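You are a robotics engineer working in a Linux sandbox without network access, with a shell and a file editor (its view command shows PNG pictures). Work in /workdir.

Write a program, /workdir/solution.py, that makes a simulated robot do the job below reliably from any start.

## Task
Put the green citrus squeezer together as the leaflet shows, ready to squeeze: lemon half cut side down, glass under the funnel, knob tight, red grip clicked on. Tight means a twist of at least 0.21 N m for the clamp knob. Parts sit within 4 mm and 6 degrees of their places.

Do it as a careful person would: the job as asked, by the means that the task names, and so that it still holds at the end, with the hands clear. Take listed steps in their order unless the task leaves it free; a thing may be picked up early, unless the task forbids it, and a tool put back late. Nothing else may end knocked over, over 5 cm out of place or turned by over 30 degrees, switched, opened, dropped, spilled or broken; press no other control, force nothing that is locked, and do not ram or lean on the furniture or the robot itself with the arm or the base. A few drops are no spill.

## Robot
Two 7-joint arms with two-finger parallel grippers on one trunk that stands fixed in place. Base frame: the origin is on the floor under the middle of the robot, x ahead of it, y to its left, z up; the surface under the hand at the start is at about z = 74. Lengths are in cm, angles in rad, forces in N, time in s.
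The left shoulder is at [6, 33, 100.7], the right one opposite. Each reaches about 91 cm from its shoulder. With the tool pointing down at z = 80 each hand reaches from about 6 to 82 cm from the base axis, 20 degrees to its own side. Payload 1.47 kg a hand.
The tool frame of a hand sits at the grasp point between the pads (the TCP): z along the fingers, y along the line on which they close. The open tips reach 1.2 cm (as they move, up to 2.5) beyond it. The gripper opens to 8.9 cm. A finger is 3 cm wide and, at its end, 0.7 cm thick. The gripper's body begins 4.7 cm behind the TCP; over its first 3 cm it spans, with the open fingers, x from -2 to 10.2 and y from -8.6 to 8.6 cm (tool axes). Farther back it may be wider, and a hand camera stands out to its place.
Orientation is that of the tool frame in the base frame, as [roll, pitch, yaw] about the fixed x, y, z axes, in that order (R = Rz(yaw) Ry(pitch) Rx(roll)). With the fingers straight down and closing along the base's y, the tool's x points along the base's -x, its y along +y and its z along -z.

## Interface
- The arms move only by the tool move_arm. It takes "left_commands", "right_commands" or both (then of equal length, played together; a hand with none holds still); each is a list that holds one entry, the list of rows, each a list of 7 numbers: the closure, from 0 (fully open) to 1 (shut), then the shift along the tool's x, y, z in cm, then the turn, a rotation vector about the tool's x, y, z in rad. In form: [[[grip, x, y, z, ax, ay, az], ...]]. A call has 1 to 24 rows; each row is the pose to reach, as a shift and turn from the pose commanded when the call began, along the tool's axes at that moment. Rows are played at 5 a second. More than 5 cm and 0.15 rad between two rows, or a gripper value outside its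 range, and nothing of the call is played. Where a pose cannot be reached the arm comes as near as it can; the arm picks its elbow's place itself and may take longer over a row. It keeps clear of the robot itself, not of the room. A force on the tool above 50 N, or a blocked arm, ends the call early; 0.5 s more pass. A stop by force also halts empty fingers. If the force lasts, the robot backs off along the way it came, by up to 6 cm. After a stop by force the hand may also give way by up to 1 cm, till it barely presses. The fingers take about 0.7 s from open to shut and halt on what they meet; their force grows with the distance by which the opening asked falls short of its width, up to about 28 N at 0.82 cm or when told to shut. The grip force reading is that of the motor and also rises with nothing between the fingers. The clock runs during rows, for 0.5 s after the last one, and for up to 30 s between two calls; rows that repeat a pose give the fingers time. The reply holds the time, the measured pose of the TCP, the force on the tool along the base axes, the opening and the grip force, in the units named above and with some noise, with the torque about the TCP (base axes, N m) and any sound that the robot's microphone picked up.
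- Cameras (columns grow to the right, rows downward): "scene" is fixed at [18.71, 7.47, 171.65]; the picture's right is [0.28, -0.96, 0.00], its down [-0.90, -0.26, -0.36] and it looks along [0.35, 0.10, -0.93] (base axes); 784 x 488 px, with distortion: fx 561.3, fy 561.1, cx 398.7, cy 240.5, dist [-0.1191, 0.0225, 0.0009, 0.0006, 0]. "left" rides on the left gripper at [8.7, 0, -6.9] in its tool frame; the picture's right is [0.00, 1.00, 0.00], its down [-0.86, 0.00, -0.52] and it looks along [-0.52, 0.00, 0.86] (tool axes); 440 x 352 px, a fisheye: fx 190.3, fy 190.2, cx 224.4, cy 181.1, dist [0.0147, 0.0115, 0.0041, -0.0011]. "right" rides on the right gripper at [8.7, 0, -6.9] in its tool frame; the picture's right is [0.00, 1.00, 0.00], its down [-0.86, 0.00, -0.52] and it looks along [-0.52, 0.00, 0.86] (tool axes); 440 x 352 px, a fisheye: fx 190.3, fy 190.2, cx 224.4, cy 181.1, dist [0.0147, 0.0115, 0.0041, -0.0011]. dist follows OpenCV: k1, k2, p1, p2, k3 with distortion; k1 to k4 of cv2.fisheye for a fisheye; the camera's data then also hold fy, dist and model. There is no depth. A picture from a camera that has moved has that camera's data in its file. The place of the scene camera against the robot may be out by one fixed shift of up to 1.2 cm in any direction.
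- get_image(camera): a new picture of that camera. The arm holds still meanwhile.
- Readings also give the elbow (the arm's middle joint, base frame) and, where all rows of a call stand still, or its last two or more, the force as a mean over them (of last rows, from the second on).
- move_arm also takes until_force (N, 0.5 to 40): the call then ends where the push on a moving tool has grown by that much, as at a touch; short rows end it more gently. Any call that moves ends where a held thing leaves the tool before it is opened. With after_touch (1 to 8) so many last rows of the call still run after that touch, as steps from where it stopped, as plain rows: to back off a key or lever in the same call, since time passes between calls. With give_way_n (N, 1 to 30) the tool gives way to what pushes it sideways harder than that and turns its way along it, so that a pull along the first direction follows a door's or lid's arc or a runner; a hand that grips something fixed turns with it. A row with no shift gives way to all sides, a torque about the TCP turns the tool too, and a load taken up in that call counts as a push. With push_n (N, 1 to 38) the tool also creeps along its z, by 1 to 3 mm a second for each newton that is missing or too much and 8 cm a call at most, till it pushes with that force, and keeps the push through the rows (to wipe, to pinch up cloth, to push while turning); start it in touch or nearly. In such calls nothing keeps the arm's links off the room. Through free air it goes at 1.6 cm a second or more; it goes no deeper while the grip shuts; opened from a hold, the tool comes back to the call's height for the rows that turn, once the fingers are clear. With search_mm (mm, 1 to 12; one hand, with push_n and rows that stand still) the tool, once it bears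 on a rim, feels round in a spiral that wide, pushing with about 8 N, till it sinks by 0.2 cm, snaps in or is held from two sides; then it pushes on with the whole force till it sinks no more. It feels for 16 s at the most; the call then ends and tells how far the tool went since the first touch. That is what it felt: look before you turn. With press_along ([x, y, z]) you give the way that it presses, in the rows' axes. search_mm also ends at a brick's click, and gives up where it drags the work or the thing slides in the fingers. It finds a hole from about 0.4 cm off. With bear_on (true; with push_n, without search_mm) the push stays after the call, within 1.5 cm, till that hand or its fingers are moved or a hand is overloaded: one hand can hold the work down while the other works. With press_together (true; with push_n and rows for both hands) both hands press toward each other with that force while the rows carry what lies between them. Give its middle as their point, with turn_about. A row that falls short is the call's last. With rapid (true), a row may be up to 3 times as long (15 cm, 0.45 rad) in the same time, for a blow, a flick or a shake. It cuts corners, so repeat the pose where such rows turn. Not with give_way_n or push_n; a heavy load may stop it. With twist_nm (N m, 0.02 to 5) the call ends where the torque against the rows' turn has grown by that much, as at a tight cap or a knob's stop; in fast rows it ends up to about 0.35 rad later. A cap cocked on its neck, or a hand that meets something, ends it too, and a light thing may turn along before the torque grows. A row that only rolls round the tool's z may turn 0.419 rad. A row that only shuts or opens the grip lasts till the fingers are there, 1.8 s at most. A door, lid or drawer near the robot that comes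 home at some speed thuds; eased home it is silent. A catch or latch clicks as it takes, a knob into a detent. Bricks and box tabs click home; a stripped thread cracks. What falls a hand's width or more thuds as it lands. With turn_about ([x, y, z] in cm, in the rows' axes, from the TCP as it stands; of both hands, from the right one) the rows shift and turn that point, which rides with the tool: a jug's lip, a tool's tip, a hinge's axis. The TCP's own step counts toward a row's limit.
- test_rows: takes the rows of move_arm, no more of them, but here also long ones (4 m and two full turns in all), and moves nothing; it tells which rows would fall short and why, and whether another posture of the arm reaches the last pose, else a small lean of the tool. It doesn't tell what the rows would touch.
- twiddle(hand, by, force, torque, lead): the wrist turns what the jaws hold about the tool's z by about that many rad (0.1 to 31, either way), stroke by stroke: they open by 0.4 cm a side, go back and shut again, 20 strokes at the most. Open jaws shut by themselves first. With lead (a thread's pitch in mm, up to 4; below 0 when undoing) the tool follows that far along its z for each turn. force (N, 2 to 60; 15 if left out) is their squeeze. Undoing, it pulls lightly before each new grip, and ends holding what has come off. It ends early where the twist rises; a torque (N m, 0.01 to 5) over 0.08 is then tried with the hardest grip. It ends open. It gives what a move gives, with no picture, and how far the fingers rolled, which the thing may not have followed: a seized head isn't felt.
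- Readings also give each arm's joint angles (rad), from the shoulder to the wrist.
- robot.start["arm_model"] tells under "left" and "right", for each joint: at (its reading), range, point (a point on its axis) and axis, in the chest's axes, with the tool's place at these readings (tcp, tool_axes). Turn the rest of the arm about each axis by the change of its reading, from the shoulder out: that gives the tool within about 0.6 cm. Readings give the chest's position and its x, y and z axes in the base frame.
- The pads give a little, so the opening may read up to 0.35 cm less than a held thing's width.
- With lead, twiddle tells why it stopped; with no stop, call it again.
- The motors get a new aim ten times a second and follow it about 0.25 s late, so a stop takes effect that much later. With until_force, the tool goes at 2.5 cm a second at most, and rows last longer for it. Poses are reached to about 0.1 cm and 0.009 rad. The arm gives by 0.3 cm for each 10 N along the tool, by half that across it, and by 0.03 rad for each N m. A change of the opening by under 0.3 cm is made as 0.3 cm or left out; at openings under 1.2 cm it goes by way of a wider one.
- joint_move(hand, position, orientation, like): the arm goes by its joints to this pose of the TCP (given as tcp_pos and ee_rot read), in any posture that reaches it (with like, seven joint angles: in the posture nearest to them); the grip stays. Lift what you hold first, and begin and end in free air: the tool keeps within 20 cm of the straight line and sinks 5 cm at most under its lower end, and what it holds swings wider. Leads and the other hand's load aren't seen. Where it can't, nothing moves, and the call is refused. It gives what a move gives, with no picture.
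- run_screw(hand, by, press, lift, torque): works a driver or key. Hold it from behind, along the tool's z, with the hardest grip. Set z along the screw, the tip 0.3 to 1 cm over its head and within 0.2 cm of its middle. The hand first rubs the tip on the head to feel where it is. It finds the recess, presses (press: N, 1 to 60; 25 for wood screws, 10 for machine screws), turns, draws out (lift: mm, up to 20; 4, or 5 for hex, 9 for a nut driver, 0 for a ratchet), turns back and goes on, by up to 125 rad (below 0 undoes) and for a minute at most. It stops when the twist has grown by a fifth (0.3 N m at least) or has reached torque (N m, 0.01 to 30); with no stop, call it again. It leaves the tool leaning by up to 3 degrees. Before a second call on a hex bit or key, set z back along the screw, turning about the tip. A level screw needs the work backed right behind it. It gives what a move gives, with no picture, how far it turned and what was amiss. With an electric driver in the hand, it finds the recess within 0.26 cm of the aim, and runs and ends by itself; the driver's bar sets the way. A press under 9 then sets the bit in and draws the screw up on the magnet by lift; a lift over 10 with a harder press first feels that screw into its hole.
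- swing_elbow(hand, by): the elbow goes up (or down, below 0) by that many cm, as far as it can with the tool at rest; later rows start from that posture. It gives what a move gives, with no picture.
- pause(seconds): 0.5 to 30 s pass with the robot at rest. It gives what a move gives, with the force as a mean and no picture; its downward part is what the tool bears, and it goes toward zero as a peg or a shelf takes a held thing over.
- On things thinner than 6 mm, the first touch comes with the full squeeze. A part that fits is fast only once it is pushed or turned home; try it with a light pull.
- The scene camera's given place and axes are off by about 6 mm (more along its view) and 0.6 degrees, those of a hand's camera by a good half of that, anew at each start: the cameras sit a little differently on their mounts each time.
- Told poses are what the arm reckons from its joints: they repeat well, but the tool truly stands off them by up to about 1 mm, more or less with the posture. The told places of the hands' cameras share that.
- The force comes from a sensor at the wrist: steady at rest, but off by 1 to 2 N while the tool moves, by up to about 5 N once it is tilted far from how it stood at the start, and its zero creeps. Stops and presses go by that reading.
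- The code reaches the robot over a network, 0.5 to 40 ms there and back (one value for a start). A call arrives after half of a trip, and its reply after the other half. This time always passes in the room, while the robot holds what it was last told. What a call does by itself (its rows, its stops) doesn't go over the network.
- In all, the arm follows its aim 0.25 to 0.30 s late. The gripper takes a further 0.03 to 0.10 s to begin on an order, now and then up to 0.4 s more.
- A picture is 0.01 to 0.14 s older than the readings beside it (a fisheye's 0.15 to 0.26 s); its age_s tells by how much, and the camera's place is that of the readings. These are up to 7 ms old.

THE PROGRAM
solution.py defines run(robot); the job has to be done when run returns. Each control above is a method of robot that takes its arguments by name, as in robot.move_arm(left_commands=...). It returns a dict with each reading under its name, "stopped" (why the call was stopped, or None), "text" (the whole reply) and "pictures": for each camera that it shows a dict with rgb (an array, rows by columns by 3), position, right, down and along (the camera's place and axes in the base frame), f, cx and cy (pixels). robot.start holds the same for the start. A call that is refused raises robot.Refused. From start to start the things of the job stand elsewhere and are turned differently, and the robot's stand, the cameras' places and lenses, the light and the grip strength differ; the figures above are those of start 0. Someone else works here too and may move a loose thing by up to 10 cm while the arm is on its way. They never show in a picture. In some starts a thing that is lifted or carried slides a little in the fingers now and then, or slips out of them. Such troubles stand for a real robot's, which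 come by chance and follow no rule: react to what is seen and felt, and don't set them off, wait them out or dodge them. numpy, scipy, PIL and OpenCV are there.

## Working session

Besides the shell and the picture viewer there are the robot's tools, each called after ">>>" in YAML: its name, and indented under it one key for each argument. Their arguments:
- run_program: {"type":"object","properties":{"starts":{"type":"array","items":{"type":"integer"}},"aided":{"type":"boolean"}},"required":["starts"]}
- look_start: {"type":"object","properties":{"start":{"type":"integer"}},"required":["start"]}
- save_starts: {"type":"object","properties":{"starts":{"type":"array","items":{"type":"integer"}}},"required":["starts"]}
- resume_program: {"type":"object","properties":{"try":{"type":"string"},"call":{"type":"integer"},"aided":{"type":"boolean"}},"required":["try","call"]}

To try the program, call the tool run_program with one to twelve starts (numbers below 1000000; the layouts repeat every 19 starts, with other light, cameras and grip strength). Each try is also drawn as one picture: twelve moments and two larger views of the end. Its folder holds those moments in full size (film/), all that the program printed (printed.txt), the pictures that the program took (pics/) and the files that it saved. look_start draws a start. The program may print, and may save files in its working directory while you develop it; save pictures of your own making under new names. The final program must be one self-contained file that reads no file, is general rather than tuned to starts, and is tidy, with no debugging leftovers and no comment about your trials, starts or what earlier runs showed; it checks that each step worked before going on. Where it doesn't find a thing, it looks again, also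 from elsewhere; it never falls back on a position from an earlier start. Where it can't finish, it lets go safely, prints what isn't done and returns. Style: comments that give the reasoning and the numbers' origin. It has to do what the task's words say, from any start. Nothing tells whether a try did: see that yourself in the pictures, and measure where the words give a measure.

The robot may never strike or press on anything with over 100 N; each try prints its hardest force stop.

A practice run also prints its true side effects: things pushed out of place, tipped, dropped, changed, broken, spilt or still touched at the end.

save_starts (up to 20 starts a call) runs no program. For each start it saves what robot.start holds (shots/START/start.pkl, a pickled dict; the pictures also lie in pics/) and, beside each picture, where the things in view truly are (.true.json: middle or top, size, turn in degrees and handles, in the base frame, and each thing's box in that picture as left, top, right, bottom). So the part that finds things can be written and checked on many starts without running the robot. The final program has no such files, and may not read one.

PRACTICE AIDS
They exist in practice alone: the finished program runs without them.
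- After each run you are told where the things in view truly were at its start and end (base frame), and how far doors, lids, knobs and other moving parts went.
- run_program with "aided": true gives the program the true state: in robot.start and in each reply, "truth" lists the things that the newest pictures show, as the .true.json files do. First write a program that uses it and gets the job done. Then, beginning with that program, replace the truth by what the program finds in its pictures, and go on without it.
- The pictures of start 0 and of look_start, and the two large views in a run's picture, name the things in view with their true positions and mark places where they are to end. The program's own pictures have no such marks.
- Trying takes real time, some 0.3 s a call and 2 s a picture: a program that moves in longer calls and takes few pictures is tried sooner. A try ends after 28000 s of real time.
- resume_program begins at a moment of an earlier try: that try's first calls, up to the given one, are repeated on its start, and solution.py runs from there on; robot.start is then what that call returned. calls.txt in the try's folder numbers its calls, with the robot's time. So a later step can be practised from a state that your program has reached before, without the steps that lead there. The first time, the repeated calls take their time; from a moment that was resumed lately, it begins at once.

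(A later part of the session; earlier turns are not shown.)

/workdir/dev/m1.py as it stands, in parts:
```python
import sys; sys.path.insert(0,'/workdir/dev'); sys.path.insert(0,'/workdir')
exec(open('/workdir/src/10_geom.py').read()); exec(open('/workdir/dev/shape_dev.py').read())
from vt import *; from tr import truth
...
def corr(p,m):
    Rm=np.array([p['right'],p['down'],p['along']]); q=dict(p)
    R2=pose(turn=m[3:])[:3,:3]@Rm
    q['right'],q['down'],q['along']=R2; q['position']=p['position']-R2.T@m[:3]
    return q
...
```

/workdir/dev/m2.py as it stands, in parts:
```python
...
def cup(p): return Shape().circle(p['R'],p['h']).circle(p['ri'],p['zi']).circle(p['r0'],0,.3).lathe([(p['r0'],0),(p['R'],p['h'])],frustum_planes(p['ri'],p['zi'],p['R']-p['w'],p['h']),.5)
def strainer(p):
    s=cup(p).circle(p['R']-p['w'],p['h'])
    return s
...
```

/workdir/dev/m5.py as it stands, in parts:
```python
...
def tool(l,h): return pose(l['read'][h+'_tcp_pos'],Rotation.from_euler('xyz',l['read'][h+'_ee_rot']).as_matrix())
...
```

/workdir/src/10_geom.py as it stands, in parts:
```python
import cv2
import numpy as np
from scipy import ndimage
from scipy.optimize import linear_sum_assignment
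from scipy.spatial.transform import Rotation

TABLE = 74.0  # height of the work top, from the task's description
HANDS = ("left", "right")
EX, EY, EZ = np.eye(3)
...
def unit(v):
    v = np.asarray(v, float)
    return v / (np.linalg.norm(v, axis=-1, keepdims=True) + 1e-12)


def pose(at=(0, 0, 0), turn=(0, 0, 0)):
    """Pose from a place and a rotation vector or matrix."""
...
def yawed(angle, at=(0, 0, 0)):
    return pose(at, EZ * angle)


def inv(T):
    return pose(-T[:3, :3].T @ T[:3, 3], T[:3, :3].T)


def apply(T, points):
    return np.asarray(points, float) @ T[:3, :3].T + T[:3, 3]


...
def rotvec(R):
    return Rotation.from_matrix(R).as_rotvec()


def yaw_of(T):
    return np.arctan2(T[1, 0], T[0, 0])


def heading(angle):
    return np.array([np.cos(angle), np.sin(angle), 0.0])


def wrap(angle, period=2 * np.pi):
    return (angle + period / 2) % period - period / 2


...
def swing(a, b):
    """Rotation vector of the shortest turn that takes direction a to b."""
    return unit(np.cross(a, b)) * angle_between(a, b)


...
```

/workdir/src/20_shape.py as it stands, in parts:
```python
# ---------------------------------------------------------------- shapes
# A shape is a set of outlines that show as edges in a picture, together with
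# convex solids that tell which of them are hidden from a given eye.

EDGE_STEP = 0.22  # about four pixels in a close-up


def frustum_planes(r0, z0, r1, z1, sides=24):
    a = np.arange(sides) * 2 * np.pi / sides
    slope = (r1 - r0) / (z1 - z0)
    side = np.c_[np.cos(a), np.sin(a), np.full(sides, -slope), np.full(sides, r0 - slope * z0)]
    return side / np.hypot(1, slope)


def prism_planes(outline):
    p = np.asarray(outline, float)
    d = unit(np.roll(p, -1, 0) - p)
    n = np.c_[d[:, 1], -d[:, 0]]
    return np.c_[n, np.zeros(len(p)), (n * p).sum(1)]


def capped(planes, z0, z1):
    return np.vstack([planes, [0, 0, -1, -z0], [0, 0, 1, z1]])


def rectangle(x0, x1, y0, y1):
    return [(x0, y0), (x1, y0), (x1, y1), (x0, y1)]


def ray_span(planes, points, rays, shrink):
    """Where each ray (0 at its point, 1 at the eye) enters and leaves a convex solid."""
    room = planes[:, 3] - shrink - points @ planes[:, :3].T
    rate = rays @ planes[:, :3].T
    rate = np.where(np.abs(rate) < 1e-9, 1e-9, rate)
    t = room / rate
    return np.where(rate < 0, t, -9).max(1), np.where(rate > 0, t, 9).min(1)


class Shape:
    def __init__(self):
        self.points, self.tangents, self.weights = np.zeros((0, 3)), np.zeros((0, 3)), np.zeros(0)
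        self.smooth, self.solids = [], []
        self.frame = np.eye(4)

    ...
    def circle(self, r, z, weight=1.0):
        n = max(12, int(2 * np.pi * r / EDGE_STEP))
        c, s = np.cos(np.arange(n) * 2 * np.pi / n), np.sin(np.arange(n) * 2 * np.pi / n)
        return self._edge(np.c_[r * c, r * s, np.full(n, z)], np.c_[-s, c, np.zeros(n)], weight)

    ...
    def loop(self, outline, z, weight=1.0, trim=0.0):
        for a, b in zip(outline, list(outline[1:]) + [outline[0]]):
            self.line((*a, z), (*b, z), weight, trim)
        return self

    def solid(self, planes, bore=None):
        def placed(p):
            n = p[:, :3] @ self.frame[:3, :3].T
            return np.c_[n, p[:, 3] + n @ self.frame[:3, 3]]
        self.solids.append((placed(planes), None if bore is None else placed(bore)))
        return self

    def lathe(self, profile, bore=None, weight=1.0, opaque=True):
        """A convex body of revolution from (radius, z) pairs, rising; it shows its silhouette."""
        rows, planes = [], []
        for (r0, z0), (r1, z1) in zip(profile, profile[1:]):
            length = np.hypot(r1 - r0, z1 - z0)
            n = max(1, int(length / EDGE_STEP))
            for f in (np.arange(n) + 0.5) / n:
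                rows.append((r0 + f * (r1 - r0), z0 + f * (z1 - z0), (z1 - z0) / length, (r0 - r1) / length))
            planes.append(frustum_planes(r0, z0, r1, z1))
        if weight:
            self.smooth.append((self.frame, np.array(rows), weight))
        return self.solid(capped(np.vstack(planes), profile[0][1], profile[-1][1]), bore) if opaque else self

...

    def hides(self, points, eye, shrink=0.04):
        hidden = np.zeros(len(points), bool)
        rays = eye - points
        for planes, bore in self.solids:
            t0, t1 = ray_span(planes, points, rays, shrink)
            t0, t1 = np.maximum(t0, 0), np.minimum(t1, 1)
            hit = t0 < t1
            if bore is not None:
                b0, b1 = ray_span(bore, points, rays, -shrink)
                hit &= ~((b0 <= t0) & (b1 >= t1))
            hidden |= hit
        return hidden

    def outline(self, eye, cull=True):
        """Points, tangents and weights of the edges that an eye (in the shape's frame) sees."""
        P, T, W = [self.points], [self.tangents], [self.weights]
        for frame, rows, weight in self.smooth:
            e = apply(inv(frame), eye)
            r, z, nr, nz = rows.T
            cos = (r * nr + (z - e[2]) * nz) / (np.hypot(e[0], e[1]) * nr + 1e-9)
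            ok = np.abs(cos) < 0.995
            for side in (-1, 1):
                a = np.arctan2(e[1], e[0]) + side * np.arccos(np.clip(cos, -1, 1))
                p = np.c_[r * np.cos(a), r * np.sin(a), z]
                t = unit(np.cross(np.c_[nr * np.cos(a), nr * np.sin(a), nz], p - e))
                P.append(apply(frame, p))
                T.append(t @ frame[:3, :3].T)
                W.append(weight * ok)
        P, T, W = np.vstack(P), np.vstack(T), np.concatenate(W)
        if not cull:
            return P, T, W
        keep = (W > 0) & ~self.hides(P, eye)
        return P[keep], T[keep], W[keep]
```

View /workdir/v/a.png

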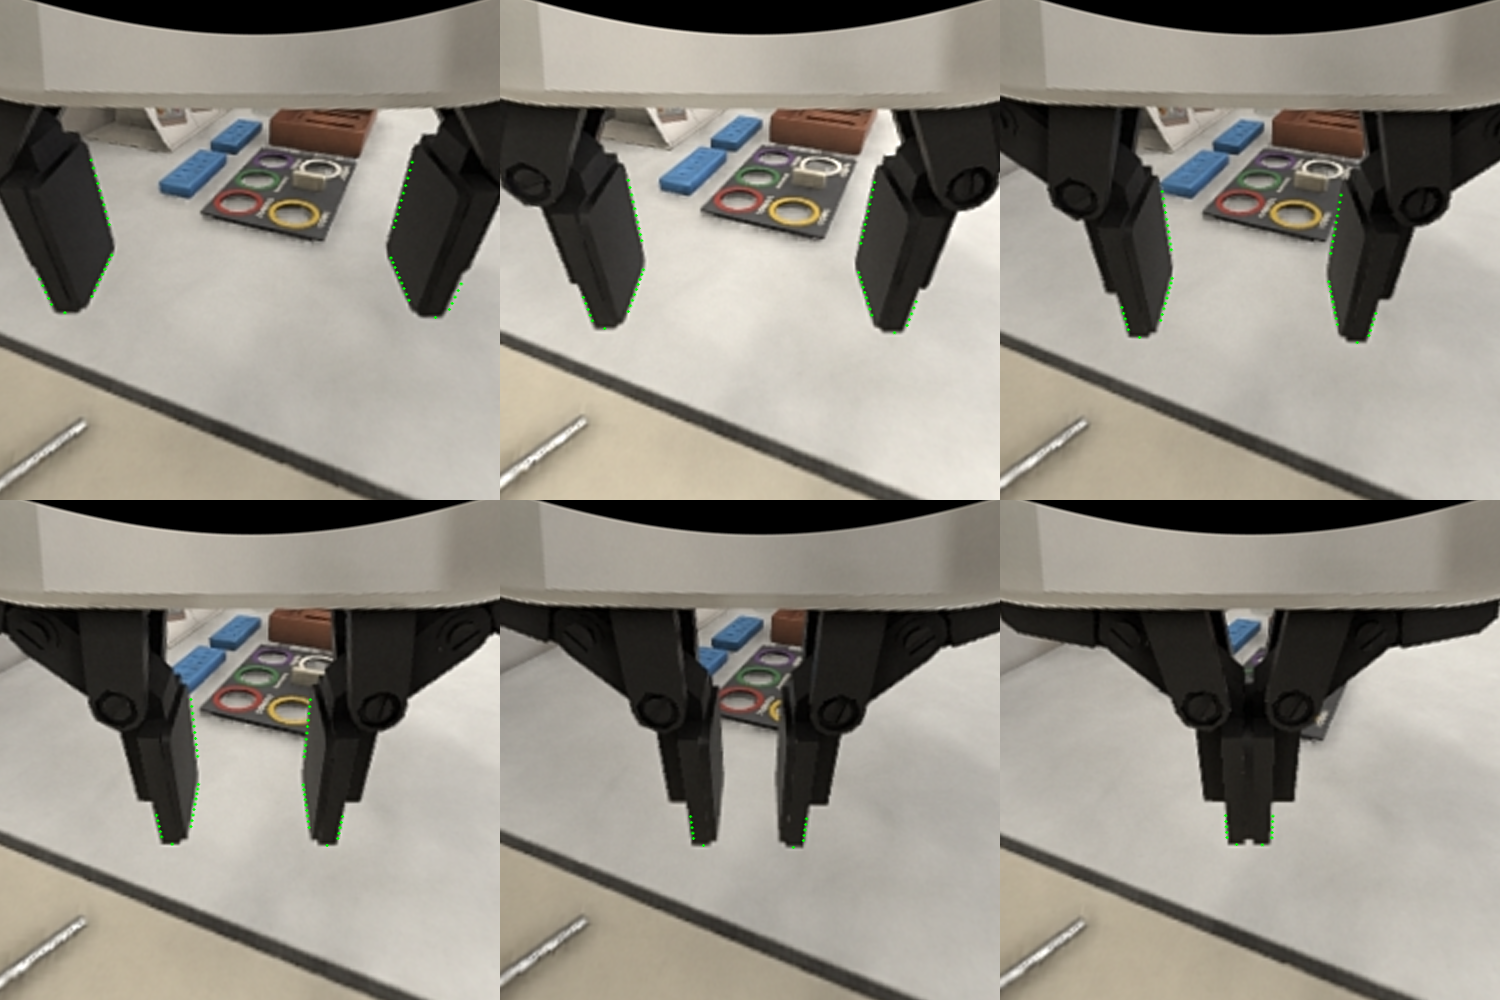

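```bash
cd /workdir; python3 - <<'E'
s=open('src/20_shape.py').read()
s=s.replace('''# A shape is a set of outlines that show as edges in a picture, together with
# convex solids that tell which of them are hidden from a given eye.
''','''# A shape is a set of outlines that show as edges in a picture, convex solids
# that tell which of them are hidden from a given eye, and points on its skin
# that the arm has to keep clear of.
''')
s=s.replace('''EDGE_STEP = 0.22  # about four pixels in a close-up
''','''EDGE_STEP = 0.22  # about four pixels in a close-up
SKIN_STEP = 0.45  # finer than a fingertip is thick
''')
s=s.replace('''    def __init__(self):
        self.points, self.tangents, self.weights = np.zeros((0, 3)), np.zeros((0, 3)), np.zeros(0)
        self.smooth, self.solids = [], []
''','''    def __init__(self, step=EDGE_STEP, skin_step=SKIN_STEP):
        self.step, self.skin_step = step, skin_step
        self.points, self.tangents, self.weights = np.zeros((0, 3)), np.zeros((0, 3)), np.zeros(0)
        self.smooth, self.solids, self.skin = [], [], np.zeros((0, 3))
''')
s=s.replace('/ EDGE_STEP','/ self.step')
a=s.index('    def lathe('); b=s.index('    def hides(')
s=s[:a]+'''    def _spaced(self, a, b):
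        return np.linspace(a, b, 2 + int(np.linalg.norm(np.subtract(b, a)) / self.skin_step))

    def lathe(self, profile, bore=None, weight=1.0, opaque=True):
        """A convex body of revolution from (radius, z) pairs, rising; it shows its silhouette."""
        rows, planes, rings = [], [], [(profile[-1][0] / 2, profile[-1][1])] if bore is None else []
        for (r0, z0), (r1, z1) in zip(profile, profile[1:]):
            length = np.hypot(r1 - r0, z1 - z0)
            n = max(1, int(length / self.step))
            for f in (np.arange(n) + 0.5) / n:
                rows.append((r0 + f * (r1 - r0), z0 + f * (z1 - z0), (z1 - z0) / length, (r0 - r1) / length))
            planes.append(frustum_planes(r0, z0, r1, z1, 24 if max(r0, r1) > 1.3 else 12))
            rings.extend(self._spaced((r0, z0), (r1, z1)))
        for r, z in rings:
            a = self._spaced(0, 2 * np.pi * r)[1:] / r
            self.skin = np.vstack([self.skin, apply(self.frame, np.c_[r * np.cos(a), r * np.sin(a), 0 * a + z])])
        if weight:
            self.smooth.append((self.frame, np.array(rows), weight))
        return self.solid(capped(np.vstack(planes), profile[0][1], profile[-1][1]), bore) if opaque else self

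    def block(self, outline, z0, z1, bore=None, weight=1.0, trim=0.3, inset=0.0):
        """A prism; its upright edges are drawn in by inset where they are rounded."""
        corners = np.array(outline, float)
        if weight:
            self.loop(outline, z1, weight, trim).loop(outline, z0, weight / 2, trim)
            for p in corners - inset * np.sign(corners - corners.mean(0)):
                self.line((*p, z0), (*p, z1), weight / 2, trim)
        sides = prism_planes(outline)
        wall = np.vstack([self._spaced(a, b)[1:] for a, b in zip(corners, np.roll(corners, -1, 0))])
        (x0, y0), (x1, y1) = corners.min(0), corners.max(0)
        top = np.array([(x, y, z1) for x in self._spaced(x0, x1) for y in self._spaced(y0, y1)])
        skin = [top[(top @ sides[:, :3].T < sides[:, 3]).all(1)]]
        skin += [np.c_[wall, np.full(len(wall), z)] for z in self._spaced(z0, z1)]
        self.skin = np.vstack([self.skin, apply(self.frame, np.vstack(skin))])
        return self.solid(capped(sides, z0, z1), bore)

    @cached_property
    def ball(self):
        """Middle and radius of a ball that holds the shape."""
        points = np.vstack([self.skin, self.points])
        middle = (points.min(0) + points.max(0)) / 2
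        return middle, np.linalg.norm(points - middle, axis=1).max()

    @cached_property
    def beads(self):
        """A few skin points, about 1.2 cm apart, that stand for the shape while it is carried."""
        return self.skin[np.unique(np.round(self.skin / 1.2), axis=0, return_index=True)[1]]

'''+s[b:]
a=s.index('    def hides('); b=s.index('    def outline(')
s=s[:a]+'''    def hides(self, points, eye, shrink=0.04):
        """Which points the solids hide; a shrink below 0 makes the solids fatter."""
        middle, radius = self.ball
        rays = eye - points
        t = np.clip(((middle - points) * rays).sum(1) / (rays * rays).sum(1), 0, 1)
        near = np.flatnonzero(np.linalg.norm(points + t[:, None] * rays - middle, axis=1) < radius + 0.5)
        hidden = np.zeros(len(points), bool)
        for planes, bore in self.solids if len(near) else ():
            t0, t1 = ray_span(planes, points[near], rays[near], shrink)
            t0, t1 = np.maximum(t0, 0), np.minimum(t1, 1)
            hit = t0 < t1
            if bore is not None:
                b0, b1 = ray_span(bore, points[near], rays[near], -shrink)
                hit &= ~((b0 <= t0) & (b1 >= t1))
            hidden[near[hit]] = True
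        return hidden

'''+s[b:]
s=s.replace("def outline(self, eye, cull=True):","def outline(self, eye):").replace("        if not cull:\n            return P, T, W\n","")
s=s.replace('''def ray_span(''','''def square(half):
    return rectangle(-half, half, -half, half)


def polygon(radius, corners, phase=0.0):
    return [tuple(radius * heading(phase + k * 2 * np.pi / corners)[:2]) for k in range(corners)]


def ray_span(''')
open('src/20_shape.py','w').write(s)
s=open('src/10_geom.py').read()
s=s.replace("import cv2\n","from functools import cached_property, lru_cache\nfrom itertools import product\n\nimport cv2\n").replace("from scipy.spatial.transform","from scipy.spatial import cKDTree\nfrom scipy.spatial.transform")
open('src/10_geom.py','w').write(s)
E
cat > src/30_parts.py <<'E'

# ---------------------------------------------------------------- the kit
# Sizes were measured on the parts with the hand cameras. Each part's frame has
# its origin at the bottom of its mating axis and z the way it points when
# fitted. The stand's frame is at the foot of the column, x toward the dish.

CUP_AXIS = 6.25  # from the column to the axis that dish, glass, funnel and lemon share
SHOULDER = 22.05  # where the square column ends and the threaded stud begins
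STUD_TOP = 23.7
SOCKET = pose((3.86, 3.0, 7.31), EY * np.radians(-20))  # mouth of the lever socket, in the head's frame
ROD_STUB, ROD_COLLAR, ROD_LENGTH = 3.15, 4.95, 11.8  # ends of the short stub, the hex collar and the shaft
GRIP_LENGTH = 5.8
GRIP_DEPTH = 3.0  # how far the red grip goes over the rod


def stand_shape():
    side = [(-2.85, 3.8), (-2.2, 4.96), (-1.2, 5.57), (8.9, 6.29), (10.5, 5.7), (11.6, 4.7), (12.34, 3.27)]
    plate = [(x, -y) for x, y in side] + side[::-1]
    s = Shape(0.3).block(plate, 0, 1.16, weight=0).loop(plate, 1.16).loop(plate, 0)
    s.circle(2.09, 1.16, 0.5).circle(1.45, 4.58, 0.5).lathe([(2.09, 1.16), (1.45, 4.58)])
    s.block(square(0.75), 4.58, SHOULDER - 0.2, weight=0).loop(square(0.75), SHOULDER - 0.2, trim=0.1)
    for corner in square(0.73):
        s.line((*corner, 5.5), (*corner, SHOULDER - 0.3))
    s.lathe([(0.39, SHOULDER), (0.39, STUD_TOP - 0.1)]).circle(0.39, STUD_TOP - 0.1)
    return s.at(pose((CUP_AXIS, 0, 0))).circle(3.14, 1.16, 0.5)


def dish_shape():
    s = Shape().circle(2.97, 1.39).circle(2.59, 0.15).circle(2.7, 0, 0.3)
    return s.lathe([(2.7, 0), (2.97, 1.39)], frustum_planes(2.59, 0.15, 2.9, 1.39), 0.5)


def glass_shape():
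    return Shape().circle(2.6, 5.62).circle(1.97, 0, 0.5).lathe([(1.97, 0), (2.6, 5.62)], opaque=False)


def sleeve_shape():
    s = Shape().circle(1.43, 4.8).circle(1.43, 0).circle(1.12, 4.8, 0.5)
    return s.lathe([(1.43, 0), (1.43, 4.8)])


def bracket_shape():
    s = Shape().block(square(1.35), 0, 1.8, prism_planes(square(0.88)), inset=0.06).loop(square(0.88), 1.8, 1.5, 0.15)
    s.block(rectangle(1.35, 2.5, -1, 1), 0, 1.8, weight=0)
    s.at(pose((CUP_AXIS, 0, 0))).circle(3.86, 1.82).circle(3.86, 0, 0.5).circle(3.34, 1.82).circle(3.29, 0, 0.5)
    return s.lathe([(3.86, 0), (3.86, 1.82)], frustum_planes(3.29, 0, 3.34, 1.82))


def funnel_shape():
    s = Shape().circle(3.51, 4.42).circle(2.905, 2.42).circle(1.1, 0.89)
    s.lathe([(1.25, 0), (1.25, 0.8)], frustum_planes(1.2, 0, 1.2, 1), 0)
    s.lathe([(1.25, 0.8), (3.02, 2.2)], frustum_planes(1.1, 0.85, 2.92, 2.35), 0)
    return s.lathe([(3.02, 2.2), (3.51, 4.42)], frustum_planes(2.95, 2.2, 3.2, 4.42), 0.3)


def strainer_shape():
    s = Shape().circle(3.1, 1.68).circle(2.89, 1.68).circle(2.92, 0.26).circle(3.04, 0, 0.3)
    return s.lathe([(3.04, 0), (3.1, 1.68)], frustum_planes(2.92, 0.26, 2.9, 1.68), 0.5)


def lemon_shape():
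    dome = [(2.5 * np.cos(a), 2.8 * np.sin(a)) for a in np.linspace(0, 1.2, 8)]
    return Shape(0.1).circle(2.49, 0, 0.5).lathe(dome + [(0.15, 3.2)])


def head_shape():
    s = Shape().block(square(1.35), 0, 6.0, prism_planes(square(0.87)), inset=0.06).loop(square(0.87), 6.0, 2, 0.15)
    s.block(rectangle(1.35, 3.74, -0.62, 0.62), 2.7, 5.68)
    s.block(rectangle(3.74, 7.6, -1.24, 1.24), 2.4, 5.9, inset=0.08)
    s.at(pose((6.2, 0, 0))).circle(0.595, 8.1).lathe([(0.595, 5.9), (0.595, 8.1)])
    s.circle(2.98, 0).lathe([(2.98, 0), (2.7, 0.8), (2.0, 1.6), (1.0, 2.1)], weight=0)
    s.at(pose((5.01, 0, 4.08), EX * -np.pi / 2)).circle(1.17, 4.06).lathe([(1.17, 1.3), (1.17, 4.06)])
    s.at(SOCKET).circle(0.9, 0).circle(0.52, -0.08, 2)
    return s.lathe([(0.9, -2.2), (0.9, 0)], frustum_planes(0.55, -2, 0.55, 0))


def knob_shape():
    return Shape(0.15).block(polygon(1.6, 8, np.pi / 8), 0, 1.95, trim=0.1)


def rod_shape():
    s = Shape().circle(0.45, 0, 2).lathe([(0.45, 0), (0.45, ROD_STUB)])
    s.block(polygon(0.86, 6, np.pi / 6), ROD_STUB, ROD_COLLAR, trim=0.05)
    return s.lathe([(0.45, ROD_COLLAR), (0.45, ROD_LENGTH - 0.05)]).circle(0.45, ROD_LENGTH - 0.05, 2)


def grip_shape():
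    s = Shape().circle(1.19, 0.03, 2).circle(1.12, GRIP_LENGTH - 0.03, 2)
    return s.lathe([(1.2, 0), (1.2, GRIP_LENGTH)])


SHAPES = dict(stand=stand_shape(), dish=dish_shape(), glass=glass_shape(), sleeve=sleeve_shape(),
              bracket=bracket_shape(), funnel=funnel_shape(), strainer=strainer_shape(), lemon=lemon_shape(),
              head=head_shape(), knob=knob_shape(), rod=rod_shape(), grip=grip_shape())

# The leaflet's steps 2 to 13, each with the part's place in the stand's frame;
# the heights are the sums of the parts below.
HEAD_SEAT = pose((0, 0, 16.0))
ROD_SEAT = HEAD_SEAT @ SOCKET @ pose((0, 0, -ROD_STUB))
STEPS = [("dish", pose((CUP_AXIS, 0, 1.2))), ("glass", pose((CUP_AXIS, 0, 1.35))),
         ("sleeve", pose((0, 0, 4.6))), ("bracket", pose((0, 0, 9.4))),
         ("funnel", pose((CUP_AXIS, 0, 7.8))), ("strainer", pose((CUP_AXIS, 0, 11.4))),
         ("lemon", pose((CUP_AXIS, 0, 11.65))), ("sleeve", pose((0, 0, 11.2))),
         ("head", HEAD_SEAT), ("knob", pose((0, 0, 22.05))),
         ("rod", ROD_SEAT), ("grip", ROD_SEAT @ pose((0, 0, ROD_LENGTH - GRIP_DEPTH)))]

# How a part lies on the table, before its own shift and turn. The rod rests on
# a flat of its collar and on its long end, so its stub points 2 degrees up.
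LYING = dict(rod=pose((0, 0, 0.75), EY * np.radians(92)) @ pose((0, 0, -4.0)),
             grip=pose((0, 0, 1.2), EY * np.pi / 2) @ pose((0, 0, -GRIP_LENGTH / 2)))


def resting(kind, x, y, yaw):
    return yawed(yaw, (x, y, TABLE)) @ LYING.get(kind, np.eye(4))


class Thing:
    """A shape somewhere: its pose is in the base frame, or in the tool frame of the hand that carries it."""

    def __init__(self, kind, at, carrier=None, shape=None):
        self.kind, self.pose, self.carrier = kind, at, carrier
        self.shape = shape or SHAPES[kind]

    @property
    def middle(self):
        return apply(self.pose, self.shape.ball[0])


# ---------------------------------------------------------------- the gripper
# Sizes from the task's description and from a look with the other hand's camera.

FULL_GAP = 8.88
FINGER_HALF_WIDTH = 1.55
CAMERA_MOUNT = pose((8.65, 0, -6.94), np.array([[0, 1, 0], [0, 0, 1], [1, 0, 0]]) @ np.eye(3))
CAMERA_MOUNT[:3, :3] = np.array([[0, 1, 0], unit([-0.856, 0, -0.517]), unit([-0.517, 0, 0.856])]).T


def tip_reach(gap):
    """How far the tips stand beyond the TCP: they swing on 5.5 cm links, 1.2 cm when open, 2.5 cm at most."""
    return np.sqrt(5.5 ** 2 - (gap / 2 - 0.9) ** 2) - 3.0


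def pointing(azimuth, tilt):
    """Tool axes with the fingers down, leaning by tilt toward the azimuth; at tilt > 0 the camera is on the low side."""
    return (yawed(azimuth) @ pose(turn=np.diag([-1.0, 1, -1])) @ pose(turn=EY * -tilt))[:3, :3]


@lru_cache(None)
def hand_balls(gap):
    """Rows of x, y, z and radius in the tool frame: exact at the fingers, 3 mm too large elsewhere."""
    g, tip, balls = gap / 2, tip_reach(gap), []
    for s in (-1, 1):
        balls += [(x, s * (g + 0.33), tip - z, 0.33) for x in (-1.25, -0.4, 0.4, 1.25) for z in (0.3, 1.0)]
        balls += [(x, s * (g + 0.7), tip - z, 0.7) for x in (-0.9, 0, 0.9) for z in (2.1, 3.2)]
        balls += [(x, s * (g + 1.0), tip - 4.7, 1.2) for x in (-0.6, 0.6)]
        balls += [(0, s * (3.3 + 0.4 * gap), tip - 6, 1.3), (0, s * (5 + 0.33 * gap), tip - 7.6, 1.3)]
        balls += [(0, s * 2.8, -7.3, 2.8), (0, s * 2.1, -10, 3.5), (0, s * 1.1, -13, 4.1)]
    balls += [(x, y, -6, 1.4) for x in (-1.2, 1.2) for y in (-4, -2, 0, 2, 4)]
    balls += [(0, 0, z, 4.3) for z in (-17, -21, -26)]
    balls += [(-4.4, y, z, 1.85) for y in (-1.6, 0, 1.6) for z in (-9.2, -11.1)]  # the box opposite the camera
    balls += [(9.2, 0, -8.3, 2.4), (6.8, 0, -10.3, 1.1), (5, 0, -11.6, 1.1)]  # the camera and its stalk
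    return np.array(balls)


@lru_cache(None)
def hand_shape(gap):
    """The hand as it hides things, and the fingers' outline against the table as its own camera sees it."""
    g, tip, w, s = gap / 2, tip_reach(gap), FINGER_HALF_WIDTH, Shape(0.15, 2.0)
    for k in (-1, 1):
        s.line((w, k * (g + 0.25), tip), (w, k * (g + 0.55), tip), 3)
        s.line((w, k * (g + 0.66), tip - 0.2), (w, k * (g + 0.66), tip - 1.3))
        if gap > 3:
            s.line((1.15, k * g, tip - 0.2), (-1.15, k * g, tip - 0.2))
            s.line((-1.45, k * g, tip - 0.6), (-1.45, k * g, tip - 2.6))
        s.block(rectangle(-w, w, *sorted((k * g, k * (g + 0.66)))), tip - 4, tip, weight=0)
        s.block(rectangle(-1.1, 1.1, *sorted((k * g, k * (g + 1.4)))), tip - 4, tip - 1.4, weight=0)
        s.block(rectangle(-1.6, 1.6, *sorted((k * g, k * (g + 2.0)))), tip - 7, tip - 3.8, weight=0)
        s.block(rectangle(-1.2, 1.2, *sorted((k * 2.0, k * (6 + 0.3 * gap)))), -9, tip - 5, weight=0)
    s.block(rectangle(-2.6, 2.6, -5.2, 5.2), -15, -4.7, weight=0)
    return s

E
python3 - <<'E'
s=open('/workdir/src/30_parts.py').read()
s=s.replace('''CAMERA_MOUNT = pose((8.65, 0, -6.94), np.array([[0, 1, 0], [0, 0, 1], [1, 0, 0]]) @ np.eye(3))
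CAMERA_MOUNT[:3, :3] = np.array([[0, 1, 0], unit([-0.856, 0, -0.517]), unit([-0.517, 0, 0.856])]).T
''','''CAMERA_MOUNT = pose((8.65, 0, -6.94), unit([[0, 1, 0], [-0.856, 0, -0.517], [-0.517, 0, 0.856]]).T)
''')
open('/workdir/src/30_parts.py','w').write(s)
E
cat > src/40_vision.py <<'E'

# ---------------------------------------------------------------- seeing
# A thing is measured by laying its outline over pictures and moving it until
# the outline sits on the pictures' edges.

class Camera:
    def __init__(self, name):
        self.name = name
        self.fix = np.eye(4)  # where the camera truly sits, seen from its told pose


class Picture:
    def __init__(self, data, camera, tools, gaps, arms):
        self.camera, self.data, self.gaps, self.arms = camera, data, dict(gaps), arms
        axes = np.array([data["right"], data["down"], data["along"]]).T
        self.told = pose(data["position"], Rotation.from_matrix(axes).as_matrix())
        self.tools = dict(tools)
        if camera.name in HANDS:
            self.tools[camera.name] = self.told @ inv(CAMERA_MOUNT)
        self.rgb = np.asarray(data["rgb"])
        self.fisheye = data.get("model") == "fisheye"

    @property
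    def frame(self):
        return self.told @ self.camera.fix

    @cached_property
    def slopes(self):
        """The smoothed picture and its change per pixel along the columns and the rows."""
        smooth = cv2.GaussianBlur(self.rgb.astype(np.float32), (0, 0), 0.6)
        return smooth, cv2.Scharr(smooth, -1, 1, 0) / 32, cv2.Scharr(smooth, -1, 0, 1) / 32

    def pixels(self, c):
        """Pixels of points given in the camera's own axes."""
        d, k = self.data, self.data["dist"]
        if self.fisheye:
            r = np.hypot(c[..., 0], c[..., 1]) + 1e-9
            t = np.arctan2(r, c[..., 2])
            scale = t * np.polyval([k[3], k[2], k[1], k[0], 1], np.minimum(t * t, 2)) / r
            x, y = c[..., 0] * scale, c[..., 1] * scale
        else:
            depth = np.maximum(c[..., 2], 1e-3)
            u, v = c[..., 0] / depth, c[..., 1] / depth
            r2 = np.minimum(u * u + v * v, 1.5)
            scale = np.polyval([k[4], k[1], k[0], 1], r2)
            x = u * scale + 2 * k[2] * u * v + k[3] * (r2 + 2 * u * u)
            y = v * scale + k[2] * (r2 + 2 * v * v) + 2 * k[3] * u * v
        return np.stack([d["f"] * x + d["cx"], d.get("fy", d["f"]) * y + d["cy"]], -1)

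    def project(self, points):
        return self.pixels(apply(inv(self.frame), points))

    def inside(self, uv, border=3):
        rows, columns = self.rgb.shape[:2]
        ok = (np.abs(uv - (columns / 2, rows / 2)) < (columns / 2 - border, rows / 2 - border)).all(-1)
        if self.fisheye:  # the lens lights a circle only
            ok &= np.linalg.norm(uv - (self.data["cx"], self.data["cy"]), axis=-1) < 1.12 * self.data["f"] - border
        return ok

    def placed(self, thing):
        return thing.pose if thing.carrier is None else self.tools[thing.carrier] @ thing.pose

    def hidden(self, points, things=(), fingers=True):
        """Which points (base frame) lie behind other things or behind the robot."""
        eye = self.frame[:3, 3]
        covers = [(t.shape, self.placed(t)) for t in things]
        if fingers:
            covers += [(hand_shape(round(self.gaps[h], 1)), self.tools[h]) for h in HANDS]
        out = np.zeros(len(points), bool)
        for shape, at in covers:
            back = inv(at)
            out |= shape.hides(apply(back, points), apply(back, eye), -0.06)
        balls = [self.arms[h] for h in HANDS if h != self.camera.name]
        for middle, radius in ((b[:3], b[3]) for b in np.vstack(balls) if b[3] > 2):
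            rays = eye - points
            t = np.clip(((middle - points) * rays).sum(1) / (rays * rays).sum(1), 0, 1)
            out |= np.linalg.norm(points + t[:, None] * rays - middle, axis=1) < radius
        return out

    def sample(self, image, uv):
        uv = uv.astype(np.float32)
        return cv2.remap(image, uv[..., 0], uv[..., 1], cv2.INTER_LINEAR, borderMode=cv2.BORDER_REPLICATE)

    def edges_across(self, uv, normals, reach):
        """Edges met along each normal: offsets in half pixels, their quality (0 to 1) and their exact offsets."""
        steps = np.arange(-np.ceil(reach) - 2, np.ceil(reach) + 2.1, 0.5)
        tangents = np.c_[-normals[:, 1], normals[:, 0]]
        line = uv[:, None] + steps[:, None] * normals[:, None]
        smooth, dx, dy = (sum(self.sample(image, line + k * tangents[:, None]) for k in (-1.3, 0, 1.3)) / 3
                          for image in self.slopes)
        nx, ny = normals.T[:, :, None, None]
        across, along = np.linalg.norm(dx * nx + dy * ny, axis=2), np.linalg.norm(dy * nx - dx * ny, axis=2)
        before, after = np.roll(across, 1, 1), np.roll(across, -1, 1)
        peak = (across > before) & (across >= after)
        peak[:, [0, -1]] = False
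        # An edge counts by its contrast over the grain, by running the right way,
        # and less beside a stronger one, where sharpening draws a false edge.
        quality = across ** 2 / (across ** 2 + (1.5 + 0.015 * smooth.mean(2)) ** 2)
        quality *= (across ** 2 / (across ** 2 + along ** 2 + 1e-6)) ** 2
        quality *= np.sqrt(across / (ndimage.maximum_filter1d(across, 11, axis=1) + 1e-6))
        exact = steps + 0.25 * np.clip((before - after) / (before - 2 * across + after - 1e-6), -2, 2)
        return steps, quality * peak, exact


class Sighting:
    """The visible outline of one thing in one picture, and how it moves with the thing and the camera."""

    def __init__(self, thing, picture, others):
        self.thing, self.picture = thing, picture
        at = picture.placed(thing)
        points, tangents, weights = thing.shape.outline(apply(inv(at), picture.frame[:3, 3]))
        world = apply(at, points)
        uv = picture.project(world)
        run = (picture.project(world + 0.01 * tangents @ at[:3, :3].T) - uv) / 0.01
        keep = picture.inside(uv) & ~picture.hidden(world, [t for t in others if t is not thing], thing.kind != "hand")
        self.points, self.uv = points[keep], uv[keep]
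        self.normals = unit(np.c_[-run[keep, 1], run[keep, 0]])
        # Points that crowd within two pixels of each other share their evidence.
        self.weights = weights[keep] * np.minimum(1, np.linalg.norm(run[keep], axis=1) * thing.shape.step / 2)

    def linearised(self, pivot):
        """Pixels now, and their change along the normals with a small move of the thing (about pivot) and the camera."""
        picture, thing = self.picture, self.thing
        view = inv(picture.frame) @ picture.placed(thing) @ inv(thing.pose) @ pivot
        local = apply(inv(pivot) @ thing.pose, self.points)
        c = apply(view, local)
        uv = picture.pixels(c)
        rate = np.stack([((picture.pixels(c + 1e-3 * e) - uv) * self.normals).sum(1) / 1e-3 for e in np.eye(3)], 1)
        turned = rate @ view[:3, :3]
        return uv, np.c_[turned, np.cross(local, turned)], -np.c_[rate, np.cross(c, rate)]


class Unknown:
    """A thing whose pose is in doubt by sigma (three shifts, three turns) along the axes of pivot."""

    def __init__(self, thing, sigma, pivot=None):
        self.thing, self.start = thing, thing.pose.copy()
        self.sigma = np.maximum(np.array(sigma, float), 1e-5)
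        self.pivot = pose(thing.middle) if pivot is None else pivot
        self.x = np.zeros(6)

    def move(self, by):
        self.x = self.x + by
        self.thing.pose = self.pivot @ pose(self.x[:3], self.x[3:]) @ inv(self.pivot) @ self.start

    @property
    def moved_pivot(self):
        return self.pivot @ pose(self.x[:3])


def sightings(thing, pictures, others):
    found = [Sighting(thing, picture, others) for picture in pictures]
    return [s for s in found if len(s.points) >= 6]


def support(thing, pictures, others, tolerance=0.8):
    """The share of the visible outline that lies on edges, and how much outline is visible."""
    hit = total = 0.0
    for s in sightings(thing, pictures, others):
        _, quality, exact = s.picture.edges_across(s.uv, s.normals, 2)
        hit += s.weights @ (quality * np.exp(-0.5 * (exact / tolerance) ** 2)).max(1)
        total += s.weights.sum()
    return hit / (total + 1e-6), total


def hunt(unknown, pictures, others, scale=1.0):
    """Try many poses within the doubt and take the one whose outline meets most edges."""
    sigma, tables = unknown.sigma * scale, []
    for s in sightings(unknown.thing, pictures, others):
        every = slice(None, None, 1 + len(s.points) // 160)
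        rate = s.linearised(unknown.moved_pivot)[1][every]
        reach = min(24.0, 2 + 2.2 * np.linalg.norm(rate * sigma, axis=1).max())
        steps, quality, _ = s.picture.edges_across(s.uv[every], s.normals[every], reach)
        tables.append((rate, steps, quality * (s.weights[every] * every.step)[:, None], reach))
    if not tables:
        return
    draws = np.random.default_rng(0).normal(size=(700, 6))
    draws[0] = 0
    seeds = np.zeros((1, 6))
    for spread in (1.1, 0.4, 0.15):
        trials = (seeds[:, None] + draws[:700 // len(seeds)] * sigma * spread).reshape(-1, 6)
        score = np.zeros(len(trials))
        for rate, steps, quality, reach in tables:
            blur = 2 * max(0.7, reach * spread / 12)  # in half pixels
            kernel = np.exp(-0.5 * (np.arange(-int(3 * blur), int(3 * blur) + 1) / blur) ** 2)
            near = ndimage.grey_dilation(np.log(quality + 1e-6), structure=np.log(kernel)[None], mode="nearest")
            index = np.clip(np.rint((trials @ rate.T - steps[0]) * 2).astype(int), 0, len(steps) - 1)
            score += np.exp(near)[np.arange(len(rate)), index].sum(1)
        score *= 1 - 0.004 * (((trials + unknown.x) / unknown.sigma) ** 2).sum(1)
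        seeds = trials[np.argsort(-score)[:7]]
    unknown.move(seeds[0])


def polish(unknowns, pictures, others, cameras=(), widths=(1.6, 1.1, 0.8, 0.7)):
    """Least squares on the nearest edges, for several things at once and, if asked, the cameras' mounts."""
    # The mounts are off by about 4 mm (more along the view) and 0.35 degrees; the scene camera's twice that.
    doubts = [u.sigma for u in unknowns]
    doubts += [np.array([0.3, 0.3, 0.5, 0.007, 0.007, 0.007]) * (2.5 if c.name == "scene" else 1) for c in cameras]
    prior = np.diag(np.concatenate(doubts) ** -2.0)
    normal = prior
    for k, width in enumerate(widths):
        if k % 2 == 0:
            seen = [(i, s) for i, u in enumerate(unknowns) for s in sightings(u.thing, pictures, others)]
        state = [u.x for u in unknowns] + [np.r_[c.fix[:3, 3], rotvec(c.fix[:3, :3])] for c in cameras]
        normal, pull = prior.copy(), -prior @ np.concatenate(state)
        for i, s in seen:
            uv, by_thing, by_camera = s.linearised(unknowns[i].moved_pivot)
            _, quality, exact = s.picture.edges_across(uv, s.normals, 2 * width)
            liking = quality * np.exp(-0.5 * (exact / width) ** 2)
            best = liking.argmax(1)
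            offset, weight = exact[np.arange(len(uv)), best], s.weights * liking.max(1)
            columns, rate = np.arange(6 * i, 6 * i + 6), by_thing
            if s.picture.camera in cameras:
                j = 6 * (len(unknowns) + cameras.index(s.picture.camera))
                columns, rate = np.r_[columns, j:j + 6], np.c_[by_thing, by_camera]
            normal[np.ix_(columns, columns)] += rate.T @ (rate * weight[:, None])
            pull[columns] += rate.T @ (weight * offset)
        step = np.linalg.solve(normal, pull).reshape(-1, 6)
        for u, by in zip(unknowns, step):
            u.move(by)
        for camera, by in zip(cameras, step[len(unknowns):]):
            camera.fix = camera.fix @ pose(by[:3], by[3:])
    return np.linalg.inv(normal)


def measure(unknown, pictures, others):
    """Find a thing within its doubt; returns the support for the pose that it then has."""
    hunt(unknown, pictures, others)
    hunt(unknown, pictures, others, 0.3)
    polish([unknown], pictures, others)
    return support(unknown.thing, pictures, others)[0]


def on_table(thing, shift, turn):
    """The doubt of a thing that rests on the table: the told heights are good to about 1 mm."""
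    spins = thing.kind in ("dish", "glass", "funnel", "strainer", "lemon", "sleeve") and abs(thing.pose[2, 2]) > 0.9
    return Unknown(thing, (shift, shift, 0.04, 0, 0, 0 if spins else turn))

E
cat > src/50_arm.py <<'E'

# ---------------------------------------------------------------- the arms

TURN_COST = 20.0  # cm of shift that count as much as 1 rad of turn
ROW_SHIFT, ROW_TURN = 3.0, 0.13  # a row in free air; the limits are 5 cm and 0.15 rad


class Arm:
    """Kinematics from the told arm model. Its least-change tracking matches the robot's own choice of elbow."""

    def __init__(self, start, hand):
        model, chest, axes = start["arm_model"][hand], np.array(start["chest position"]), np.array(start["chest axes"])
        self.home = np.array(model["at"])
        self.low, self.high = np.array(model["range"]).T
        self.points, self.axes = np.array(model["point"]) @ axes + chest, unit(np.array(model["axis"]) @ axes)
        self.tool = pose(np.array(model["tcp"]) @ axes + chest,
                         Rotation.from_matrix((np.array(model["tool_axes"]) @ axes).T).as_matrix())
        self.cross = np.array([np.cross(np.eye(3), a) for a in self.axes])
        self.cross2 = self.cross @ self.cross
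        self.shoulder = self.points[0]

    def forward(self, Q):
        """Joint points, joint axes and tool poses for rows of joint angles."""
        d = (Q - self.home)[..., None, None]
        turns = np.eye(3) + np.sin(d) * self.cross + (1 - np.cos(d)) * self.cross2
        R, t = np.tile(np.eye(3), (len(Q), 1, 1)), np.zeros((len(Q), 3))
        points, axes, T = np.empty((len(Q), 7, 3)), np.empty((len(Q), 7, 3)), np.zeros((len(Q), 4, 4))
        for j in range(7):
            points[:, j], axes[:, j] = R @ self.points[j] + t, R @ self.axes[j]
            R = R @ turns[:, j]
            t = points[:, j] - R @ self.points[j]
        T[:, :3, :3], T[:, :3, 3], T[:, 3, 3] = R @ self.tool[:3, :3], R @ self.tool[:3, 3] + t, 1
        return points, axes, T

    def track(self, Q, goals, rounds, free_roll=False):
        """Joint angles for the goal poses, reached from Q by the least change; and the error that is left."""
        low, high = self.low.copy(), self.high.copy()
        if free_roll:
            low[6], high[6] = -20, 20
        for k in range(rounds + 1):
            points, axes, T = self.forward(Q)
            turn = rotvec(goals[:, :3, :3] @ T[:, :3, :3].transpose(0, 2, 1))
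            error = np.c_[goals[:, :3, 3] - T[:, :3, 3], TURN_COST * turn]
            if k == rounds:
                return Q, np.linalg.norm(error, axis=1)
            J = np.concatenate([np.cross(axes, T[:, None, :3, 3] - points), TURN_COST * axes], 2)
            willing = J * np.clip(np.minimum(Q - low, high - Q) / 0.3, 0.02, 1)[..., None]
            step = (willing @ np.linalg.solve(J.transpose(0, 2, 1) @ willing + np.eye(6), error[..., None]))[..., 0]
            step *= np.minimum(1, 0.3 / (np.abs(step).max(1, keepdims=True) + 1e-9))
            Q = np.clip(Q + step, low + 0.02, high - 0.02)

    def solve(self, goals, rest):
        """The postures in which the arm arrives at the goals from its rest posture, wrist roll within its range."""
        Q, start = np.tile(rest, (len(goals), 1)), self.forward(rest[None])[2][0]
        lean = np.array([swing(start[:3, 2], g[:3, 2]) for g in goals])
        for f in np.linspace(0, 1, 9)[1:]:
            between = np.tile(np.eye(4), (len(goals), 1, 1))
            between[:, :3, :3] = Rotation.from_rotvec(f * lean).as_matrix() @ start[:3, :3]
            between[:, :3, 3] = start[:3, 3] + f * (goals[:, :3, 3] - start[:3, 3])
            Q, _ = self.track(Q, between, 2, True)
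        _, axes, T = self.forward(Q)
        Q[:, 6] += (rotvec(goals[:, :3, :3] @ T[:, :3, :3].transpose(0, 2, 1)) * axes[:, 6]).sum(1)
        Q, error = self.track(Q, goals, 6, True)
        Q[:, 6] = wrap(Q[:, 6])
        return Q, error

    def room(self, Q):
        """How far the joints are from their ends; the elbow's end is the stretched arm, at 0.41 rad."""
        return np.minimum(np.minimum(Q - self.low, self.high - Q).min(-1), Q[..., 3] - 0.41)

    def balls(self, Q, gap, load=None):
        """Middles and radii of balls that hold hand, load and forearm; and how many of them belong to the hand."""
        points, _, T = self.forward(Q)
        local = hand_balls(round(gap, 1))
        if load is not None:
            local = np.vstack([local, np.c_[apply(load.pose, load.shape.beads), np.full(len(load.shape.beads), 0.2)]])
        f = np.linspace(0, 1, 7)[:, None]
        middles = [T[:, None, :3, 3] + local[:, :3] @ T[:, :3, :3].transpose(0, 2, 1),
                   points[:, None, 4] * (1 - f) + points[:, None, 3] * f]
        return np.concatenate(middles, 1), np.r_[local[:, 3], 7.0, 6.5, 6.0, 6.0, 6.5, 7.0, 7.5], len(local)

    def whole(self, q, gap):
        """Rows of x, y, z and radius for the entire arm, down to its foot."""
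        middles, radii, _ = self.balls(q[None], gap)
        elbow = self.forward(q[None])[0][0, 3]
        trunk = np.vstack([np.linspace(elbow, self.shoulder, 6)[1:], self.shoulder - EZ * np.array([[8], [16], [24]])])
        return np.vstack([np.c_[middles[0], radii], np.c_[trunk, np.full(len(trunk), 8.0)]])


class Room:
    """What an arm must keep clear of: skin points, the table, the wall behind it, and the robot itself."""

    def __init__(self, points, wall, other_arm, shoulder):
        self.tree, self.wall, self.shoulder = cKDTree(points), wall, shoulder
        self.other = other_arm[other_arm[:, 3] > 2]

    def clearance(self, middles, radii, hand_count):
        gaps = np.empty(middles.shape[:2])
        for group in (radii < 1, (radii >= 1) & (radii < 3), radii >= 3):
            far = radii[group].max() + 3
            distance = self.tree.query(middles[:, group], distance_upper_bound=far)[0]
            gaps[:, group] = np.minimum(distance, far)
        gaps = np.minimum(gaps, np.minimum(middles[..., 2] - TABLE, self.wall - middles[..., 0])) - radii
        large = radii > 2
        robot = np.linalg.norm(middles[:, large, None] - self.other[:, :3], axis=3) - self.other[:, 3]
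        # The robot keeps some 3 cm from itself; the arm's own foot and shoulder are 9 cm thick.
        own = middles[:, :hand_count + 1] - self.shoulder
        own[..., 2] = np.maximum(own[..., 2] - 4, 0)
        own = np.linalg.norm(own, axis=2) - radii[:hand_count + 1] - 9
        return np.min([gaps.min(1), (robot.min(2) - radii[large]).min(1) - 3, own.min(1) - 1], 0).clip(max=3)


def straight(a, b, shift=ROW_SHIFT, turn=ROW_TURN):
    """Poses from a (left out) to b along a straight line."""
    d, w = b[:3, 3] - a[:3, 3], rotvec(b[:3, :3] @ a[:3, :3].T)
    n = int(max(1, np.ceil(np.linalg.norm(d) / shift - 1e-6), np.ceil(np.linalg.norm(w) / turn - 1e-6)))
    return [pose(a[:3, 3] + f * d, pose(turn=f * w)[:3, :3] @ a[:3, :3]) for f in np.arange(1, n + 1) / n]


def turnings(a, b):
    """Ways to turn from a to b, as (angle, function of 0..1): about the upright or the tool's axis, either way round."""
    Ra, Rb, ways = a[:3, :3], b[:3, :3], []
    lean = swing(Ra[:, 2], Rb[:, 2])
    roll = yaw_of((pose(turn=lean)[:3, :3] @ Ra).T @ Rb)
    tip = swing(EZ, Ra @ Rb.T @ EZ) * -1
    spin = yaw_of(Rb @ (pose(turn=tip)[:3, :3] @ Ra).T)
    for extra in (0, 2 * np.pi):
        r, s = roll - np.copysign(extra, roll), spin - np.copysign(extra, spin)
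        ways.append((np.linalg.norm(tip) + abs(s), lambda f, s=s: (yawed(f * s) @ pose(turn=f * tip))[:3, :3] @ Ra))
        if min(-Ra[2, 2], -Rb[2, 2]) < 0.99:
            ways.append((np.linalg.norm(lean) + abs(r) + 0.5,
                         lambda f, r=r: pose(turn=f * lean)[:3, :3] @ Ra @ yawed(f * r)[:3, :3]))
    return ways


def route(a, b, vias, turning):
    """Poses from a to b through the points vias; the tool turns between the first and the last of them."""
    angle, turned = turning
    line = np.array(vias, float)
    run = np.r_[0, np.cumsum(np.linalg.norm(np.diff(line, axis=0), axis=1) + 1e-6)]
    n = int(max(1, np.ceil(run[-1] / ROW_SHIFT), np.ceil(angle / ROW_TURN)))
    middle = [pose([np.interp(f * run[-1], run, line[:, k]) for k in range(3)], turned(f)) for f in np.arange(n + 1) / n]
    first = straight(a, middle[0]) if np.linalg.norm(line[0] - a[:3, 3]) > 0.01 else []
    last = straight(middle[-1], b) if np.linalg.norm(line[-1] - b[:3, 3]) > 0.01 else []
    return first + middle[1:] + last


def via_choices(a, b):
    """Batches of waypoints: the direct line, then over things, then round them nearer the robot, then anywhere."""
    p, q = a[:3, 3], b[:3, 3]

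    def at(point, z):
        return np.r_[point[:2], max(point[2], TABLE + z)]

    yield [[p, q], [p + 3 * EZ, q + 3 * EZ], [p - 6 * a[:3, 2], q - 6 * b[:3, 2]]]
    heights = (12, 19, 27, 33, 40)
    yield [v for z in heights for v in ([at(p, z), at(q, z)], [at(p, z), q], [p, at(q, z)])]
    yield [[at(p, min(z, 14)), (x, (p[1] + q[1]) / 2, TABLE + z), at(q, min(z, 14))]
           for x in (32, 42, 52) for z in (14, 26, 36)]
    rng = np.random.default_rng(1)
    for spread in (6, 10, 14, 18):
        yield [[p + rng.uniform(0, 6) * unit(EZ * rng.random() - a[:3, 2]),
                at(p + rng.normal(size=3) * spread - EX * spread / 2, 10),
                at(q + rng.normal(size=3) * spread - EX * spread / 2, 10),
                q + rng.uniform(0, 6) * unit(EZ * rng.random() - b[:3, 2])] for _ in range(14)]


def follow(arm, Q, paths, room, gap, load, free_roll=False):
    """Track several paths at once. Returns, per path and pose, joints, tracking error and clearance."""
    n = max(map(len, paths))
    goals = np.array([list(p) + [p[-1]] * (n - len(p)) for p in paths])
    joints, errors = np.empty((len(paths), n, 7)), np.empty((len(paths), n))
    for k in range(n):
        Q, errors[:, k] = arm.track(Q, goals[:, k], 3, free_roll)
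        joints[:, k] = Q
    clear = np.full(errors.shape, -9.0)
    for i in np.flatnonzero(errors.max(1) < 0.2):
        m = len(paths[i])
        clear[i, :m] = room.clearance(*arm.balls(joints[i, :m], gap, load))
        clear[i, m:] = clear[i, m - 1]
    return joints, errors, clear


def plan_route(arm, q, a, b, room, gap, load, tail=()):
    """The shortest of many ways from a to b that the arm can follow, and from whose end it can go on along tail."""
    ways = turnings(a, b)
    here = room.clearance(*arm.balls(q[None], gap, load))[0]
    for batch in via_choices(a, b):
        paths = [route(a, b, vias, way) for vias in batch for way in ways]
        joints, errors, clear = follow(arm, np.tile(q, (len(paths), 1)), paths, room, gap, load)
        for i in np.argsort([len(p) for p in paths], kind="stable"):
            places = np.array([T[:3, 3] for T in paths[i]])
            n, there = len(places), clear[i, len(places) - 1]
            # 1.2 cm to spare, except where the way has to begin or end closer than that.
            needed = np.min([np.full(n, 1.2), here - 0.1 + 0.1 * np.linalg.norm(places - a[:3, 3], axis=1),
                             max(there, 0.15) - 0.1 + 0.1 * np.linalg.norm(places - b[:3, 3], axis=1)], 0)
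            jump = np.abs(np.diff(np.vstack([q, joints[i, :n]]), axis=0)).max()
            slack = min(0.06, arm.room(q) - 0.01)
            if (clear[i, :n] < needed).any() or jump > 0.45 or arm.room(joints[i, :n]).min() < slack:
                continue
            if len(tail):
                after, error, free = follow(arm, joints[i, n - 1:n], [tail], room, gap, None)
                if error.max() > 0.1 or free.min() < -0.1 or arm.room(after).min() < 0.04:
                    continue
            return paths[i]
    return None

E
cat src/*.py > /tmp/all.py; python3 -c "
import time;t=time.time();exec(open('/tmp/all.py').read());print(time.time()-t,{k:(len(s.points),len(s.skin),len(s.beads)) for k,s in SHAPES.items()})"
```

```text
0.4855954647064209 {'stand': (690, 2215, 329), 'dish': (234, 200, 32), 'glass': (130, 472, 96), 'sleeve': (111, 250, 41), 'bracket': (524, 632, 91), 'funnel': (213, 589, 96), 'strainer': (339, 217, 34), 'lemon': (156, 575, 40), 'head': (585, 1547, 168), 'knob': (184, 176, 25), 'rod': (102, 271, 19), 'grip': (64, 247, 49)}
```

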